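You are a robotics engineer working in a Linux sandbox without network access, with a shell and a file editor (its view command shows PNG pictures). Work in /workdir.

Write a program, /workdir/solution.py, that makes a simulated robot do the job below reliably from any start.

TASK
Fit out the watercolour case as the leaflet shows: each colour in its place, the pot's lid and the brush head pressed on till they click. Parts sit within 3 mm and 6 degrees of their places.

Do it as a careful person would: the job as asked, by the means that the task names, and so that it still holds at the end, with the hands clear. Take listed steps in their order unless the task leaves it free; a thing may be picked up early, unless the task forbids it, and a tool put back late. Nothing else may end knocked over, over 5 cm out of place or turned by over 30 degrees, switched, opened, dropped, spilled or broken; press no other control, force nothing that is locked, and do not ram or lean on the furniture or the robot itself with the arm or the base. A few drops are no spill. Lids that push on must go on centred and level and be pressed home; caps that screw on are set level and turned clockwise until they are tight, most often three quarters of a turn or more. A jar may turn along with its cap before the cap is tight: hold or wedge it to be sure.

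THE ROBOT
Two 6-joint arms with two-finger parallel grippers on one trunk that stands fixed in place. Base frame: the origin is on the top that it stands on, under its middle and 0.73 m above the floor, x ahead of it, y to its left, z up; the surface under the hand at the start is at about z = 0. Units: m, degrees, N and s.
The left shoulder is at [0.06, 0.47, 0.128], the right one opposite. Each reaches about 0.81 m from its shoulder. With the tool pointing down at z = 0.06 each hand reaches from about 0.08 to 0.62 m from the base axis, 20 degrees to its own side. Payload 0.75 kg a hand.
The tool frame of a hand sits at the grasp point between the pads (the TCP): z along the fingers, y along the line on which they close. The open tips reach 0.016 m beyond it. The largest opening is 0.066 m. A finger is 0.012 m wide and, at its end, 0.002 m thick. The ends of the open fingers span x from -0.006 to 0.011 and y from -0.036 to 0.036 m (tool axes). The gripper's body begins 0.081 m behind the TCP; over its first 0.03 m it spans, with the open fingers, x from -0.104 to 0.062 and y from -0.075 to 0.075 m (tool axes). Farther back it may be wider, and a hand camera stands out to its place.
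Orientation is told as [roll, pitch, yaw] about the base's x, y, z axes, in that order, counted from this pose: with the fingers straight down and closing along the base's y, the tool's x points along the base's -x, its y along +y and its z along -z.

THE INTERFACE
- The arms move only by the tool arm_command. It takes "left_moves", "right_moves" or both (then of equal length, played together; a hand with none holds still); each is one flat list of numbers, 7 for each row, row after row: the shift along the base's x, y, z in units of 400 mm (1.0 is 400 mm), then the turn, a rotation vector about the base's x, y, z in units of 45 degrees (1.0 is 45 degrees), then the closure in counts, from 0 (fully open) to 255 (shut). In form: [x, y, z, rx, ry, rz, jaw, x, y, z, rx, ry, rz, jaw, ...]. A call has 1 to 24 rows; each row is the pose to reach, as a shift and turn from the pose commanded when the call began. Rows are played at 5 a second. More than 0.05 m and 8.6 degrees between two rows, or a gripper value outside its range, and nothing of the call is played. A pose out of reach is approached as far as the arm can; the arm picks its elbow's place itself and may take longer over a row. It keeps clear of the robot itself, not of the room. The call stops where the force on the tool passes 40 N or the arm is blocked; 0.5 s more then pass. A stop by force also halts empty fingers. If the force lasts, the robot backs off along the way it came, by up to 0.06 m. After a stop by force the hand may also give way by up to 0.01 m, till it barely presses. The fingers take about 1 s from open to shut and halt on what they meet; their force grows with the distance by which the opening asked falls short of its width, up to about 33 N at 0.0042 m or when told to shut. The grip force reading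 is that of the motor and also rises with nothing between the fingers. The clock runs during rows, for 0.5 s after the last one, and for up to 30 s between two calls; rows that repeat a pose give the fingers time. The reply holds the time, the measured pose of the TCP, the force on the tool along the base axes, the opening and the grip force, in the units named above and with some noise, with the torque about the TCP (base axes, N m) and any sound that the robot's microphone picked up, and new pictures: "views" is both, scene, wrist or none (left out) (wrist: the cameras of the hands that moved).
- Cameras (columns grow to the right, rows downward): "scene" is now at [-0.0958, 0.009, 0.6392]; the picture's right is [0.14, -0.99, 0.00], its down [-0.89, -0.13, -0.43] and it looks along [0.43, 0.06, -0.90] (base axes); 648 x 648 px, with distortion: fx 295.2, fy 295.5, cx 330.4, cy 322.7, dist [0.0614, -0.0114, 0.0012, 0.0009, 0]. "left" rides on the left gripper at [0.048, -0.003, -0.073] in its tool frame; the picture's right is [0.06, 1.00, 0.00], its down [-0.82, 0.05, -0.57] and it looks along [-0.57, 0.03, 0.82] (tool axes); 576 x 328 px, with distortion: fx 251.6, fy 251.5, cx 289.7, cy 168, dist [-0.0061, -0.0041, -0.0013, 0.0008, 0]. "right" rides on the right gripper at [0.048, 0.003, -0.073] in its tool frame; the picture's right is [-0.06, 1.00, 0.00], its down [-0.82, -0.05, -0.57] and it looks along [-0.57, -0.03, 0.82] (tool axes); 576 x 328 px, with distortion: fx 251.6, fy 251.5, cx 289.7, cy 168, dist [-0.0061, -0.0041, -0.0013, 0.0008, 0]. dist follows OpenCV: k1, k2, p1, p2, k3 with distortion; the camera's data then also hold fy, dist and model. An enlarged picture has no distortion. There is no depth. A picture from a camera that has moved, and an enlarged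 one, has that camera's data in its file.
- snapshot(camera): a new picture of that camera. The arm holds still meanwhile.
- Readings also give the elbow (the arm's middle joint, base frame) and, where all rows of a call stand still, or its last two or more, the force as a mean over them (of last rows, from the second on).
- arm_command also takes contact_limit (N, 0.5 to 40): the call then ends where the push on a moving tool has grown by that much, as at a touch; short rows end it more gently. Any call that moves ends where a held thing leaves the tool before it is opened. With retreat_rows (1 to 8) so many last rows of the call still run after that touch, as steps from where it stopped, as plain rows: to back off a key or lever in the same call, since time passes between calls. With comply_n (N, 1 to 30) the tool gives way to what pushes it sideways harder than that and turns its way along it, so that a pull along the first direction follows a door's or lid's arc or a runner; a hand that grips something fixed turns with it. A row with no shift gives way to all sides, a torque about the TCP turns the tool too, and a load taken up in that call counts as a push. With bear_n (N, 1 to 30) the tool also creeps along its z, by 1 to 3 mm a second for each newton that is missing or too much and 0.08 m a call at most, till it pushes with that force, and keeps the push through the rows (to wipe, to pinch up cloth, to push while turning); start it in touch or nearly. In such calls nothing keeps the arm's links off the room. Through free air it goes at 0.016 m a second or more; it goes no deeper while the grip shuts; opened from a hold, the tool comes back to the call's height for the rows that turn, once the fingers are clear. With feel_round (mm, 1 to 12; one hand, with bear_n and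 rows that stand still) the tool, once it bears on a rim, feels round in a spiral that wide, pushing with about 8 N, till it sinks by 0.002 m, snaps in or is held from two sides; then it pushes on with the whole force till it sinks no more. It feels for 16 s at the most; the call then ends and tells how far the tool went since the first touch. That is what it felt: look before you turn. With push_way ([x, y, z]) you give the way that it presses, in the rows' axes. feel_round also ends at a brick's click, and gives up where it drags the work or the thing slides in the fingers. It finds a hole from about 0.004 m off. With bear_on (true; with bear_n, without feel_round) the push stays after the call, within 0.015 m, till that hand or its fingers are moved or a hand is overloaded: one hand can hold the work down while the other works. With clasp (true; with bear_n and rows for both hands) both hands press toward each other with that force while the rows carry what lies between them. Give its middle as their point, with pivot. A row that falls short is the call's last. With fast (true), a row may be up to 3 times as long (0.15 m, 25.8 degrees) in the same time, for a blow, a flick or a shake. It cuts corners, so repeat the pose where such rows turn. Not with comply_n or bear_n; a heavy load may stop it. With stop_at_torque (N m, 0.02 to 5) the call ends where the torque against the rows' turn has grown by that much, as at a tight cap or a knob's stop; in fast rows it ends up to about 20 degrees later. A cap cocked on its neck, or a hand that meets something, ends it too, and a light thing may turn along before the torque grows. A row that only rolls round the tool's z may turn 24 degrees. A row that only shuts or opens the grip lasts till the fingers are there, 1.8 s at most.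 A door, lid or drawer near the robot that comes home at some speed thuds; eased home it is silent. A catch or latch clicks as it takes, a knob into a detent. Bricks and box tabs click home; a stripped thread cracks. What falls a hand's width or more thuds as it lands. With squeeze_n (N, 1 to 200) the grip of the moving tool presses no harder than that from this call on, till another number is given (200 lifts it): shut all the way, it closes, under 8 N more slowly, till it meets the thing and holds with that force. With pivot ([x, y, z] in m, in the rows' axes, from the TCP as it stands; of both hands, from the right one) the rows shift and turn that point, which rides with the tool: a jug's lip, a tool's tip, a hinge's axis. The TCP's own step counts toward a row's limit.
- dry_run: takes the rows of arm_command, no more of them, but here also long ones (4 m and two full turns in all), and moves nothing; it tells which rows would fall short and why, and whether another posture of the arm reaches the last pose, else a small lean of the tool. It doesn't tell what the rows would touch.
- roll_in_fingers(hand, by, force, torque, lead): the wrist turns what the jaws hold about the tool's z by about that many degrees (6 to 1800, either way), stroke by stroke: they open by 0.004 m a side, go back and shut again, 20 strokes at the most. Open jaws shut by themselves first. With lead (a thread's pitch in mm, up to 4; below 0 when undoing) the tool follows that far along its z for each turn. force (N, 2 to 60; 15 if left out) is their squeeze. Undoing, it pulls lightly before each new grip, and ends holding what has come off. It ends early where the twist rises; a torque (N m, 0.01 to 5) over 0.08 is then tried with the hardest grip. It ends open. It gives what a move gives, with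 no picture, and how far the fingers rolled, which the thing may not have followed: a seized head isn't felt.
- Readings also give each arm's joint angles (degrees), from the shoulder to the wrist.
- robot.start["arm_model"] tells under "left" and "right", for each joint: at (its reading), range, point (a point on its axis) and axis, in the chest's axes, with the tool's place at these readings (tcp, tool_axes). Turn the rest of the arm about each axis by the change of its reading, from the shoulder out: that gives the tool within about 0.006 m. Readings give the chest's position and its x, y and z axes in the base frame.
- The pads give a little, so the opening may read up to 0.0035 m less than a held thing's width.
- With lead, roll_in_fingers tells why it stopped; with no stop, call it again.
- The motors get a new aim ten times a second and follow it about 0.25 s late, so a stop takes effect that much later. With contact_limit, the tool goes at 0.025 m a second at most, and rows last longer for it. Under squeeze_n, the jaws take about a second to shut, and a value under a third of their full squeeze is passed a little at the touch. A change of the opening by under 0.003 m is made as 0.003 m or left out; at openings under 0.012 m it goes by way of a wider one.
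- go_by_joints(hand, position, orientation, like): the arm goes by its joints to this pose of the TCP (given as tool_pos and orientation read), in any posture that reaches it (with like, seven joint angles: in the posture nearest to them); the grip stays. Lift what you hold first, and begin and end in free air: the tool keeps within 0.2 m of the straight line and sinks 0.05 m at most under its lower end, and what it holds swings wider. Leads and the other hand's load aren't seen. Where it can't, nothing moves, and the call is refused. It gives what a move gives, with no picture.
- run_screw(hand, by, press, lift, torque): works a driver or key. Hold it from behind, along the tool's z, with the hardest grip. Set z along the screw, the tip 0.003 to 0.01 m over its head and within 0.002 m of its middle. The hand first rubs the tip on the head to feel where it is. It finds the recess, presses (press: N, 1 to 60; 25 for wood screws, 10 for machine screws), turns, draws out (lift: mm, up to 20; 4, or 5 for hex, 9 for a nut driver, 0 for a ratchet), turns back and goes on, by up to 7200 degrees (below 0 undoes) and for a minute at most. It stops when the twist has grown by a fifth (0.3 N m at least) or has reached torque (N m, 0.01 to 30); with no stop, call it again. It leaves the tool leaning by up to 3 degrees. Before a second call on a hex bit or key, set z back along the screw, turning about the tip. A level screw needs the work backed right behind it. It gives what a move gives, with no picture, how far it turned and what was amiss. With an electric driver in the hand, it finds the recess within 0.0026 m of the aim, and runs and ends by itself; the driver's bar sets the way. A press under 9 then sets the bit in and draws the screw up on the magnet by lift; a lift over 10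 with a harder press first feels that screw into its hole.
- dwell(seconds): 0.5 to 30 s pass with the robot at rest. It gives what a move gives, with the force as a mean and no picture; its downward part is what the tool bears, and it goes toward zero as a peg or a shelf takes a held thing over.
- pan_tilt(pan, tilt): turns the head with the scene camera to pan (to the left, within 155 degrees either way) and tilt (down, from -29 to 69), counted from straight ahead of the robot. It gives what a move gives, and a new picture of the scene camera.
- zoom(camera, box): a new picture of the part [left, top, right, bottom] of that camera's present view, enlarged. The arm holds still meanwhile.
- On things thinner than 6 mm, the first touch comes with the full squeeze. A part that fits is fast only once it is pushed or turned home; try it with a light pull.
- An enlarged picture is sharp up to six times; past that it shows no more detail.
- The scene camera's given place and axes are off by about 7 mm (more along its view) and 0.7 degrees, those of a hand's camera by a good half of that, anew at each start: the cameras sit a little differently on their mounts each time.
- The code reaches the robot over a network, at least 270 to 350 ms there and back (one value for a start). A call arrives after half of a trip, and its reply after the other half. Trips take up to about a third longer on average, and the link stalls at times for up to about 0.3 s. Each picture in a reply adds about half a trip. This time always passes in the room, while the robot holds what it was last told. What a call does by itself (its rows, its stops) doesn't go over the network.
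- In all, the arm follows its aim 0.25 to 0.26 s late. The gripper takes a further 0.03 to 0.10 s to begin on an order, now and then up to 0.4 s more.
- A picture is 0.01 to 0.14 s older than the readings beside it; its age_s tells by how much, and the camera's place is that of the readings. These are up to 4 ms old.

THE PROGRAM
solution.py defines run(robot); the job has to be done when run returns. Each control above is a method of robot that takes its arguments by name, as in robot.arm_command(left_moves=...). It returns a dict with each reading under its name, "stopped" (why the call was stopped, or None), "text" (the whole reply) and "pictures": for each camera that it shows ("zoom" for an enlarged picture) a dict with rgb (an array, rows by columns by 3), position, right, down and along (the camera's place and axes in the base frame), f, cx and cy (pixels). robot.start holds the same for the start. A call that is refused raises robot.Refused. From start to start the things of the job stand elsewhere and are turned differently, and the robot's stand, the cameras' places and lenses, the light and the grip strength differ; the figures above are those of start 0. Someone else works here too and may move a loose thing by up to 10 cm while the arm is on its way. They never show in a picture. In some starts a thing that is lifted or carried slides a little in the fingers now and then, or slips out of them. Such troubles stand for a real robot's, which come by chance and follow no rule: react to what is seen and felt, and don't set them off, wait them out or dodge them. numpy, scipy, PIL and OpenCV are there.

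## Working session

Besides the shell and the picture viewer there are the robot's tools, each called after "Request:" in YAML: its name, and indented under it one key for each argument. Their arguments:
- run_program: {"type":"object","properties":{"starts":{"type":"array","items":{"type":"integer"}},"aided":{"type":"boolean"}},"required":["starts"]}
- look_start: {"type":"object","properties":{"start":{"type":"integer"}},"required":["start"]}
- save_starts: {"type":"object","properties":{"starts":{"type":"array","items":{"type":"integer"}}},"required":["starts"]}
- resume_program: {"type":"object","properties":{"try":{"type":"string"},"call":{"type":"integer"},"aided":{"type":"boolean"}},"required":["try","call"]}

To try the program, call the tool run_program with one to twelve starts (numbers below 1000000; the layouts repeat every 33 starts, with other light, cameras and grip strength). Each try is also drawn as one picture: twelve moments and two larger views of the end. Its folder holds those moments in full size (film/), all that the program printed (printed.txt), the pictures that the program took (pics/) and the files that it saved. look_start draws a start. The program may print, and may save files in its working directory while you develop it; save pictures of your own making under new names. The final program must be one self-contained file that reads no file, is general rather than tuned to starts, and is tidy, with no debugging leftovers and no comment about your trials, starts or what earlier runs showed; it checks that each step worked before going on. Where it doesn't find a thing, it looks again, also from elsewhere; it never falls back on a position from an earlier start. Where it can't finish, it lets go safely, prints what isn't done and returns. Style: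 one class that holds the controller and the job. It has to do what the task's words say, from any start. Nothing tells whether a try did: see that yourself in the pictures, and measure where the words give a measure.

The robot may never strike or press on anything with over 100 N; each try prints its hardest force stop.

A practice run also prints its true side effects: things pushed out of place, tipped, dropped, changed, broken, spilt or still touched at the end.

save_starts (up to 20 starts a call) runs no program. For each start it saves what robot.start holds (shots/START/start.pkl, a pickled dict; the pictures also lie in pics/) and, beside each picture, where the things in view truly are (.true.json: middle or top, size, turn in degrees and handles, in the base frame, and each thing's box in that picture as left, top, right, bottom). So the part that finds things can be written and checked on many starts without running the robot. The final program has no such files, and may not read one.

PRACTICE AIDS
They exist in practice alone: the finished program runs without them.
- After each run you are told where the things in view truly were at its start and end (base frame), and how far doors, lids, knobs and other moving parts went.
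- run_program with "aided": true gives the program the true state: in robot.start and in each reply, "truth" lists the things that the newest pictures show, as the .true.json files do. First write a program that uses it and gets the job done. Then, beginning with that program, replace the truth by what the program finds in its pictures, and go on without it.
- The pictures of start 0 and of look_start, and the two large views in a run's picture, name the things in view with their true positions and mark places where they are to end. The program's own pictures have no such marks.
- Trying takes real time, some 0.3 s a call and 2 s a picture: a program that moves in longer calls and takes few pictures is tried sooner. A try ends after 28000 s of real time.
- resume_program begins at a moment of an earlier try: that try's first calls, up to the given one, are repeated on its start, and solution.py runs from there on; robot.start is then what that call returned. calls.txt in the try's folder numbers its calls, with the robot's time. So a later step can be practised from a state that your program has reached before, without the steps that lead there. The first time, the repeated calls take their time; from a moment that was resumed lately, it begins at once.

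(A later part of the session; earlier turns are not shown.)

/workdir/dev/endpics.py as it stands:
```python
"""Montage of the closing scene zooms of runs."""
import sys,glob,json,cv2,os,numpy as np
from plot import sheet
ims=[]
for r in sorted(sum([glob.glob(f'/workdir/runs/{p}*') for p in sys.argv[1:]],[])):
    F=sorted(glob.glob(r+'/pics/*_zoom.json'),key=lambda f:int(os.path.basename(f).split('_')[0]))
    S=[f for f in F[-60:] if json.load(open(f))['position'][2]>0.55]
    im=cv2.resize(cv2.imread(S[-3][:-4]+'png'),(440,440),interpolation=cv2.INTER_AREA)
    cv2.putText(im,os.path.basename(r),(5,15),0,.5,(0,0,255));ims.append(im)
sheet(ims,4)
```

Request:
run_program:
  starts: [162,152,154,156,153,155,159,145]

```text
start 162: the program ran to its end; ended at 1941 s after 1035 calls; force stops 0; side effects: none; picture: runs/054_start162/film.png
truly, at the start (base frame, m): pan carrier middle [0.533, -0.101, 0.016], turned 176.0 degrees; pan carrier middle [0.405, -0.083, 0.018], turned -90.0 degrees; yellow paint pan middle [0.215, 0.432, 0.019], turned 99.0 degrees; orange paint pan middle [0.518, 0.525, 0.019], turned -95.0 degrees; red paint pan middle [0.305, 0.455, 0.019], turned 149.0 degrees; pink paint pan middle [0.18, 0.577, 0.01], turned -62.0 degrees; purple paint pan middle [0.291, 0.348, 0.019], turned 30.0 degrees; blue paint pan middle [0.262, 0.519, 0.019], turned 44.0 degrees; teal paint pan middle [0.218, 0.341, 0.019], turned 65.0 degrees; green paint pan middle [0.177, 0.129, 0.01], turned -5.0 degrees; beige paint pan middle [0.366, 0.622, 0.007], turned 175.0 degrees; brown paint pan middle [0.281, 0.639, 0.007], turned 42.0 degrees; grey paint pan middle [0.541, 0.203, 0.01], turned -179.0 degrees; black paint pan middle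 [0.347, 0.355, 0.019], turned 93.0 degrees; mixing dish middle [0.176, 0.013, 0.015], turned 166.0 degrees; blotting block middle [0.235, -0.077, 0.023], turned -179.0 degrees
truly, at the end (base frame, m): pan carrier middle [0.358, 0.22, 0.039], turned -90.0 degrees; pan carrier middle [0.418, 0.22, 0.039], turned -90.0 degrees; yellow paint pan middle [0.418, 0.286, 0.047], turned 90.0 degrees; orange paint pan middle [0.418, 0.26, 0.047], turned -90.0 degrees; red paint pan middle [0.418, 0.234, 0.047], turned 90.0 degrees; pink paint pan middle [0.418, 0.207, 0.047], turned -90.0 degrees; purple paint pan middle [0.417, 0.182, 0.047], turned 89.0 degrees; blue paint pan middle [0.417, 0.156, 0.047], turned -90.0 degrees; teal paint pan middle [0.358, 0.285, 0.047], turned 90.0 degrees; green paint pan middle [0.358, 0.259, 0.047], turned 90.0 degrees; beige paint pan middle [0.358, 0.233, 0.047], turned 90.0 degrees; brown paint pan middle [0.358, 0.207, 0.047], turned -90.0 degrees; grey paint pan middle [0.358, 0.181, 0.047], turned 90.0 degrees; black paint pan middle [0.358, 0.155, 0.047], turned 90.0 degrees; mixing dish middle [0.3, 0.27, 0.04], turned 131.0 degrees; blotting block middle [0.301, 0.193, 0.041], turned -90.0 degrees
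Trying again: stopped in row 8 (right hand): the held thing left the tool; the commanded pose is now the measured one
Trying again: stopped in row 10 (right hand): the held thing left the tool; the commanded pose is now the measured one
Trying again: the pan is not where it was
The case is fitted out.

start 152: the program ran to its end; ended at 1703 s after 895 calls; force stops 0; side effects: none; picture: runs/054_start152/film.png
truly, at the start (base frame, m): pan carrier middle [0.475, -0.183, 0.018], turned -90.0 degrees; pan carrier middle [0.405, -0.183, 0.018], turned -90.0 degrees; yellow paint pan middle [0.204, 0.475, 0.019], turned -47.0 degrees; orange paint pan middle [0.507, 0.405, 0.019], turned 179.0 degrees; red paint pan middle [0.365, 0.295, 0.019], turned 74.0 degrees; pink paint pan middle [0.18, 0.301, 0.007], turned -147.0 degrees; purple paint pan middle [0.202, 0.111, 0.019], turned 73.0 degrees; blue paint pan middle [0.548, 0.415, 0.007], turned 17.0 degrees; teal paint pan middle [0.496, 0.316, 0.019], turned 156.0 degrees; green paint pan middle [0.228, 0.241, 0.019], turned 170.0 degrees; beige paint pan middle [0.535, 0.15, 0.01], turned -16.0 degrees; brown paint pan middle [0.203, 0.167, 0.019], turned -149.0 degrees; grey paint pan middle [0.473, 0.246, 0.019], turned 6.0 degrees; black paint pan middle [0.292, 0.545, 0.007], turned 110.0 degrees; mixing dish middle [0.327, -0.202, 0.021], turned -76.0 degrees; blotting block middle [0.54, -0.221, 0.017], turned 72.0 degrees
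truly, at the end (base frame, m): pan carrier middle [0.357, 0.121, 0.039], turned -90.0 degrees; pan carrier middle [0.417, 0.121, 0.039], turned -90.0 degrees; yellow paint pan middle [0.417, 0.186, 0.047], turned 90.0 degrees; orange paint pan middle [0.417, 0.16, 0.047], turned 90.0 degrees; red paint pan middle [0.418, 0.134, 0.047], turned 90.0 degrees; pink paint pan middle [0.417, 0.108, 0.047], turned 90.0 degrees; purple paint pan middle [0.417, 0.082, 0.047], turned 90.0 degrees; blue paint pan middle [0.417, 0.056, 0.047], turned -90.0 degrees; teal paint pan middle [0.358, 0.186, 0.047], turned 90.0 degrees; green paint pan middle [0.358, 0.16, 0.047], turned 90.0 degrees; beige paint pan middle [0.358, 0.134, 0.047], turned -90.0 degrees; brown paint pan middle [0.357, 0.108, 0.047], turned 90.0 degrees; grey paint pan middle [0.357, 0.082, 0.047], turned -90.0 degrees; black paint pan middle [0.357, 0.056, 0.047], turned -90.0 degrees; mixing dish middle [0.3, 0.17, 0.04], turned 172.0 degrees; blotting block middle [0.301, 0.094, 0.041], turned 90.0 degrees
Trying again: the pan is not where it was
The case is fitted out.

start 154: the program ran to its end; ended at 1579 s after 832 calls; force stops 0; side effects: none; picture: runs/054_start154/film.png
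truly, at the start (base frame, m): pan carrier middle [0.486, -0.202, 0.018], turned -87.0 degrees; pan carrier middle [0.393, -0.301, 0.018], turned 86.0 degrees; yellow paint pan middle [0.517, 0.095, 0.019], turned 47.0 degrees; orange paint pan middle [0.232, 0.481, 0.007], turned -67.0 degrees; red paint pan middle [0.545, 0.283, 0.007], turned 67.0 degrees; pink paint pan middle [0.22, 0.399, 0.019], turned 89.0 degrees; purple paint pan middle [0.543, 0.029, 0.01], turned 168.0 degrees; blue paint pan middle [0.29, 0.496, 0.007], turned 94.0 degrees; teal paint pan middle [0.508, 0.185, 0.019], turned -143.0 degrees; green paint pan middle [0.365, 0.455, 0.007], turned 83.0 degrees; beige paint pan middle [0.167, 0.073, 0.007], turned -167.0 degrees; brown paint pan middle [0.5, 0.435, 0.019], turned -11.0 degrees; grey paint pan middle [0.181, 0.153, 0.007], turned 35.0 degrees; black paint pan middle [0.188, 0.317, 0.014], turned 54.0 degrees; mixing dish middle [0.311, -0.168, 0.021], turned -74.0 degrees; blotting block middle [0.217, -0.177, 0.023], turned 28.0 degrees
truly, at the end (base frame, m): pan carrier middle [0.417, 0.07, 0.039], turned -90.0 degrees; pan carrier middle [0.358, 0.07, 0.039], turned -90.0 degrees; yellow paint pan middle [0.417, 0.135, 0.047], turned 90.0 degrees; orange paint pan middle [0.417, 0.109, 0.047], turned 90.0 degrees; red paint pan middle [0.417, 0.083, 0.047], turned 90.0 degrees; pink paint pan middle [0.417, 0.057, 0.047], turned -90.0 degrees; purple paint pan middle [0.417, 0.031, 0.047], turned 91.0 degrees; blue paint pan middle [0.417, 0.005, 0.047], turned 90.0 degrees; teal paint pan middle [0.358, 0.135, 0.047], turned -90.0 degrees; green paint pan middle [0.358, 0.109, 0.047], turned -90.0 degrees; beige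 paint pan middle [0.358, 0.084, 0.047], turned 90.0 degrees; brown paint pan middle [0.358, 0.058, 0.047], turned -90.0 degrees; grey paint pan middle [0.358, 0.031, 0.047], turned -89.0 degrees; black paint pan middle [0.357, 0.005, 0.047], turned 90.0 degrees; mixing dish middle [0.3, 0.12, 0.04], turned -134.0 degrees; blotting block middle [0.301, 0.044, 0.041], turned -90.0 degrees
The case is fitted out.

start 156: the program ran to its end; ended at 1538 s after 849 calls; force stops 0; side effects: none; picture: runs/054_start156/film.png
truly, at the start (base frame, m): pan carrier middle [0.483, -0.207, 0.018], turned -78.0 degrees; pan carrier middle [0.405, -0.183, 0.018], turned -90.0 degrees; yellow paint pan middle [0.234, 0.118, 0.019], turned 98.0 degrees; orange paint pan middle [0.499, 0.126, 0.019], turned 100.0 degrees; red paint pan middle [0.55, 0.406, 0.007], turned 80.0 degrees; pink paint pan middle [0.31, 0.343, 0.019], turned 71.0 degrees; purple paint pan middle [0.323, 0.529, 0.007], turned -108.0 degrees; blue paint pan middle [0.376, 0.486, 0.019], turned 118.0 degrees; teal paint pan middle [0.183, 0.297, 0.01], turned -141.0 degrees; green paint pan middle [0.456, 0.508, 0.01], turned 173.0 degrees; beige paint pan middle [0.312, 0.409, 0.019], turned 147.0 degrees; brown paint pan middle [0.161, 0.363, 0.007], turned 166.0 degrees; grey paint pan middle [0.527, 0.47, 0.016], turned 71.0 degrees; black paint pan middle [0.492, 0.236, 0.019], turned 149.0 degrees; mixing dish middle [0.56, -0.197, 0.009], turned 4.0 degrees; blotting block middle [0.179, 0.031, 0.011], turned 101.0 degrees
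truly, at the end (base frame, m): pan carrier middle [0.357, 0.121, 0.039], turned 90.0 degrees; pan carrier middle [0.418, 0.121, 0.039], turned 90.0 degrees; yellow paint pan middle [0.417, 0.185, 0.047], turned 90.0 degrees; orange paint pan middle [0.417, 0.159, 0.047], turned 90.0 degrees; red paint pan middle [0.418, 0.133, 0.047], turned -90.0 degrees; pink paint pan middle [0.417, 0.108, 0.047], turned 89.0 degrees; purple paint pan middle [0.417, 0.082, 0.047], turned -90.0 degrees; blue paint pan middle [0.417, 0.056, 0.047], turned -90.0 degrees; teal paint pan middle [0.357, 0.185, 0.047], turned -90.0 degrees; green paint pan middle [0.357, 0.159, 0.047], turned -90.0 degrees; beige paint pan middle [0.357, 0.134, 0.047], turned 90.0 degrees; brown paint pan middle [0.357, 0.108, 0.047], turned -90.0 degrees; grey paint pan middle [0.358, 0.082, 0.047], turned -89.0 degrees; black paint pan middle [0.357, 0.056, 0.047], turned 90.0 degrees; mixing dish middle [0.3, 0.17, 0.04], turned -34.0 degrees; blotting block middle [0.301, 0.094, 0.041], turned 90.0 degrees
The case is fitted out.

start 153: the program ran to its end; ended at 1550 s after 830 calls; force stops 0; side effects: none; picture: runs/054_start153/film.png
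truly, at the start (base frame, m): pan carrier middle [0.503, -0.202, 0.018], turned 91.0 degrees; pan carrier middle [0.163, -0.008, 0.014], turned -10.0 degrees; yellow paint pan middle [0.339, 0.324, 0.019], turned -91.0 degrees; orange paint pan middle [0.414, 0.251, 0.019], turned -160.0 degrees; red paint pan middle [0.518, 0.307, 0.019], turned -40.0 degrees; pink paint pan middle [0.179, 0.463, 0.01], turned 54.0 degrees; purple paint pan middle [0.309, 0.405, 0.019], turned -8.0 degrees; blue paint pan middle [0.23, 0.202, 0.019], turned -131.0 degrees; teal paint pan middle [0.418, 0.503, 0.013], turned -1.0 degrees; green paint pan middle [0.505, 0.478, 0.019], turned -97.0 degrees; beige paint pan middle [0.295, 0.282, 0.019], turned 126.0 degrees; brown paint pan middle [0.411, 0.364, 0.019], turned -6.0 degrees; grey paint pan middle [0.172, 0.326, 0.007], turned -10.0 degrees; black paint pan middle [0.18, 0.224, 0.007], turned -22.0 degrees; mixing dish middle [0.169, -0.211, 0.009], turned -51.0 degrees; blotting block middle [0.42, -0.105, 0.023], turned -90.0 degrees
truly, at the end (base frame, m): pan carrier middle [0.356, 0.121, 0.039], turned 90.0 degrees; pan carrier middle [0.416, 0.121, 0.039], turned -90.0 degrees; yellow paint pan middle [0.415, 0.186, 0.047], turned -90.0 degrees; orange paint pan middle [0.415, 0.16, 0.047], turned -90.0 degrees; red paint pan middle [0.416, 0.134, 0.047], turned 90.0 degrees; pink paint pan middle [0.416, 0.108, 0.047], turned -90.0 degrees; purple paint pan middle [0.416, 0.082, 0.047], turned -90.0 degrees; blue paint pan middle [0.416, 0.056, 0.047], turned 90.0 degrees; teal paint pan middle [0.356, 0.186, 0.047], turned -90.0 degrees; green paint pan middle [0.356, 0.16, 0.047], turned 90.0 degrees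; beige paint pan middle [0.356, 0.134, 0.047], turned 90.0 degrees; brown paint pan middle [0.356, 0.108, 0.047], turned -90.0 degrees; grey paint pan middle [0.356, 0.082, 0.047], turned -90.0 degrees; black paint pan middle [0.356, 0.056, 0.047], turned -90.0 degrees; mixing dish middle [0.297, 0.171, 0.04], turned 171.0 degrees; blotting block middle [0.298, 0.095, 0.041], turned -90.0 degrees
The case is fitted out.

start 155: the program ran to its end; ended at 1486 s after 815 calls; force stops 0; side effects: none; picture: runs/054_start155/film.png
truly, at the start (base frame, m): pan carrier middle [0.494, -0.143, 0.018], turned 114.0 degrees; pan carrier middle [0.405, -0.083, 0.018], turned -90.0 degrees; yellow paint pan middle [0.315, 0.535, 0.019], turned 24.0 degrees; orange paint pan middle [0.519, 0.545, 0.019], turned 69.0 degrees; red paint pan middle [0.185, 0.564, 0.007], turned 168.0 degrees; pink paint pan middle [0.164, 0.298, 0.007], turned 36.0 degrees; purple paint pan middle [0.183, 0.243, 0.007], turned -5.0 degrees; blue paint pan middle [0.243, 0.558, 0.019], turned 147.0 degrees; teal paint pan middle [0.534, 0.312, 0.01], turned -90.0 degrees; green paint pan middle [0.428, 0.624, 0.007], turned 132.0 degrees; beige paint pan middle [0.339, 0.376, 0.019], turned -135.0 degrees; brown paint pan middle [0.226, 0.38, 0.019], turned 33.0 degrees; grey paint pan middle [0.485, 0.191, 0.019], turned 32.0 degrees; black paint pan middle [0.439, 0.471, 0.019], turned -167.0 degrees; mixing dish middle [0.177, -0.142, 0.015], turned 173.0 degrees; blotting block middle [0.314, -0.011, 0.023], turned -61.0 degrees
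truly, at the end (base frame, m): pan carrier middle [0.357, 0.221, 0.039], turned -89.0 degrees; pan carrier middle [0.418, 0.221, 0.039], turned -90.0 degrees; yellow paint pan middle [0.417, 0.286, 0.047], turned -90.0 degrees; orange paint pan middle [0.418, 0.26, 0.047], turned -90.0 degrees; red paint pan middle [0.418, 0.234, 0.047], turned -90.0 degrees; pink paint pan middle [0.418, 0.208, 0.047], turned 90.0 degrees; purple paint pan middle [0.418, 0.182, 0.047], turned -90.0 degrees; blue paint pan middle [0.418, 0.156, 0.047], turned -90.0 degrees; teal paint pan middle [0.357, 0.286, 0.047], turned -90.0 degrees; green paint pan middle [0.357, 0.26, 0.047], turned 90.0 degrees; beige paint pan middle [0.358, 0.234, 0.047], turned 91.0 degrees; brown paint pan middle [0.357, 0.208, 0.047], turned 90.0 degrees; grey paint pan middle [0.358, 0.182, 0.047], turned 90.0 degrees; black paint pan middle [0.358, 0.156, 0.047], turned 90.0 degrees; mixing dish middle [0.299, 0.271, 0.04], turned 92.0 degrees; blotting block middle [0.299, 0.195, 0.041], turned -90.0 degrees
The case is fitted out.

start 159: the program ran to its end; ended at 1512 s after 804 calls; force stops 0; side effects: none; picture: runs/054_start159/film.png
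truly, at the start (base frame, m): pan carrier middle [0.475, -0.183, 0.018], turned -90.0 degrees; pan carrier middle [0.405, -0.183, 0.018], turned -90.0 degrees; yellow paint pan middle [0.447, 0.334, 0.019], turned -64.0 degrees; orange paint pan middle [0.489, 0.166, 0.019], turned 30.0 degrees; red paint pan middle [0.19, 0.175, 0.014], turned 136.0 degrees; pink paint pan middle [0.226, 0.513, 0.01], turned 122.0 degrees; purple paint pan middle [0.235, 0.054, 0.019], turned -158.0 degrees; blue paint pan middle [0.525, 0.501, 0.007], turned 73.0 degrees; teal paint pan middle [0.478, 0.425, 0.019], turned 36.0 degrees; green paint pan middle [0.346, 0.422, 0.019], turned 168.0 degrees; beige paint pan middle [0.263, 0.249, 0.019], turned -99.0 degrees; brown paint pan middle [0.356, 0.512, 0.007], turned -123.0 degrees; grey paint pan middle [0.18, 0.264, 0.01], turned 155.0 degrees; black paint pan middle [0.51, 0.076, 0.019], turned 105.0 degrees; mixing dish middle [0.186, -0.175, 0.016], turned -13.0 degrees; blotting block middle [0.491, 0.016, 0.023], turned 102.0 degrees
truly, at the end (base frame, m): pan carrier middle [0.358, 0.12, 0.039], turned -90.0 degrees; pan carrier middle [0.418, 0.12, 0.039], turned -90.0 degrees; yellow paint pan middle [0.418, 0.185, 0.047], turned -89.0 degrees; orange paint pan middle [0.418, 0.159, 0.047], turned 90.0 degrees; red paint pan middle [0.418, 0.134, 0.047], turned -89.0 degrees; pink paint pan middle [0.418, 0.107, 0.047], turned 90.0 degrees; purple paint pan middle [0.418, 0.082, 0.047], turned 90.0 degrees; blue paint pan middle [0.418, 0.056, 0.047], turned -90.0 degrees; teal paint pan middle [0.357, 0.186, 0.047], turned -90.0 degrees; green paint pan middle [0.358, 0.159, 0.047], turned 90.0 degrees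; beige paint pan middle [0.358, 0.133, 0.047], turned -90.0 degrees; brown paint pan middle [0.357, 0.107, 0.047], turned -90.0 degrees; grey paint pan middle [0.358, 0.081, 0.047], turned -90.0 degrees; black paint pan middle [0.358, 0.055, 0.047], turned 90.0 degrees; mixing dish middle [0.299, 0.17, 0.04], turned -44.0 degrees; blotting block middle [0.299, 0.093, 0.041], turned 90.0 degrees
The case is fitted out.

start 145: the program ran to its end; ended at 1607 s after 895 calls; force stops 0; side effects: none; picture: runs/054_start145/film.png
truly, at the start (base frame, m): pan carrier middle [0.538, -0.235, 0.016], turned -167.0 degrees; pan carrier middle [0.419, -0.213, 0.018], turned -90.0 degrees; yellow paint pan middle [0.443, 0.339, 0.019], turned -66.0 degrees; orange paint pan middle [0.233, 0.378, 0.019], turned -81.0 degrees; red paint pan middle [0.181, 0.297, 0.01], turned 169.0 degrees; pink paint pan middle [0.183, 0.412, 0.012], turned 66.0 degrees; purple paint pan middle [0.47, 0.392, 0.019], turned 71.0 degrees; blue paint pan middle [0.212, 0.162, 0.019], turned -148.0 degrees; teal paint pan middle [0.236, 0.431, 0.019], turned 85.0 degrees; green paint pan middle [0.328, 0.279, 0.019], turned -171.0 degrees; beige paint pan middle [0.407, 0.235, 0.019], turned -66.0 degrees; brown paint pan middle [0.525, 0.372, 0.016], turned 58.0 degrees; grey paint pan middle [0.527, 0.321, 0.015], turned 101.0 degrees; black paint pan middle [0.214, 0.475, 0.007], turned -73.0 degrees; mixing dish middle [0.178, -0.285, 0.015], turned 121.0 degrees; blotting block middle [0.314, -0.145, 0.023], turned -39.0 degrees
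truly, at the end (base frame, m): pan carrier middle [0.357, 0.07, 0.039], turned -90.0 degrees; pan carrier middle [0.418, 0.07, 0.039], turned 90.0 degrees; yellow paint pan middle [0.417, 0.135, 0.047], turned -90.0 degrees; orange paint pan middle [0.417, 0.108, 0.047], turned 90.0 degrees; red paint pan middle [0.418, 0.083, 0.047], turned 90.0 degrees; pink paint pan middle [0.417, 0.057, 0.047], turned 90.0 degrees; purple paint pan middle [0.418, 0.031, 0.047], turned 90.0 degrees; blue paint pan middle [0.417, 0.005, 0.047], turned -90.0 degrees; teal paint pan middle [0.357, 0.135, 0.047], turned 90.0 degrees; green paint pan middle [0.357, 0.109, 0.047], turned 90.0 degrees; beige paint pan middle [0.357, 0.083, 0.047], turned -90.0 degrees; brown paint pan middle [0.357, 0.057, 0.047], turned -90.0 degrees; grey paint pan middle [0.357, 0.031, 0.047], turned 90.0 degrees; black paint pan middle [0.357, 0.005, 0.047], turned 90.0 degrees; mixing dish middle [0.3, 0.12, 0.04], turned 33.0 degrees; blotting block middle [0.299, 0.044, 0.041], turned -90.0 degrees
Trying again: the fingers closed to 0 mm on the carrier
The case is fitted out.
```

```bash
cd /workdir/dev; python3 endpics.py 054_
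```

```text
(no output)
```

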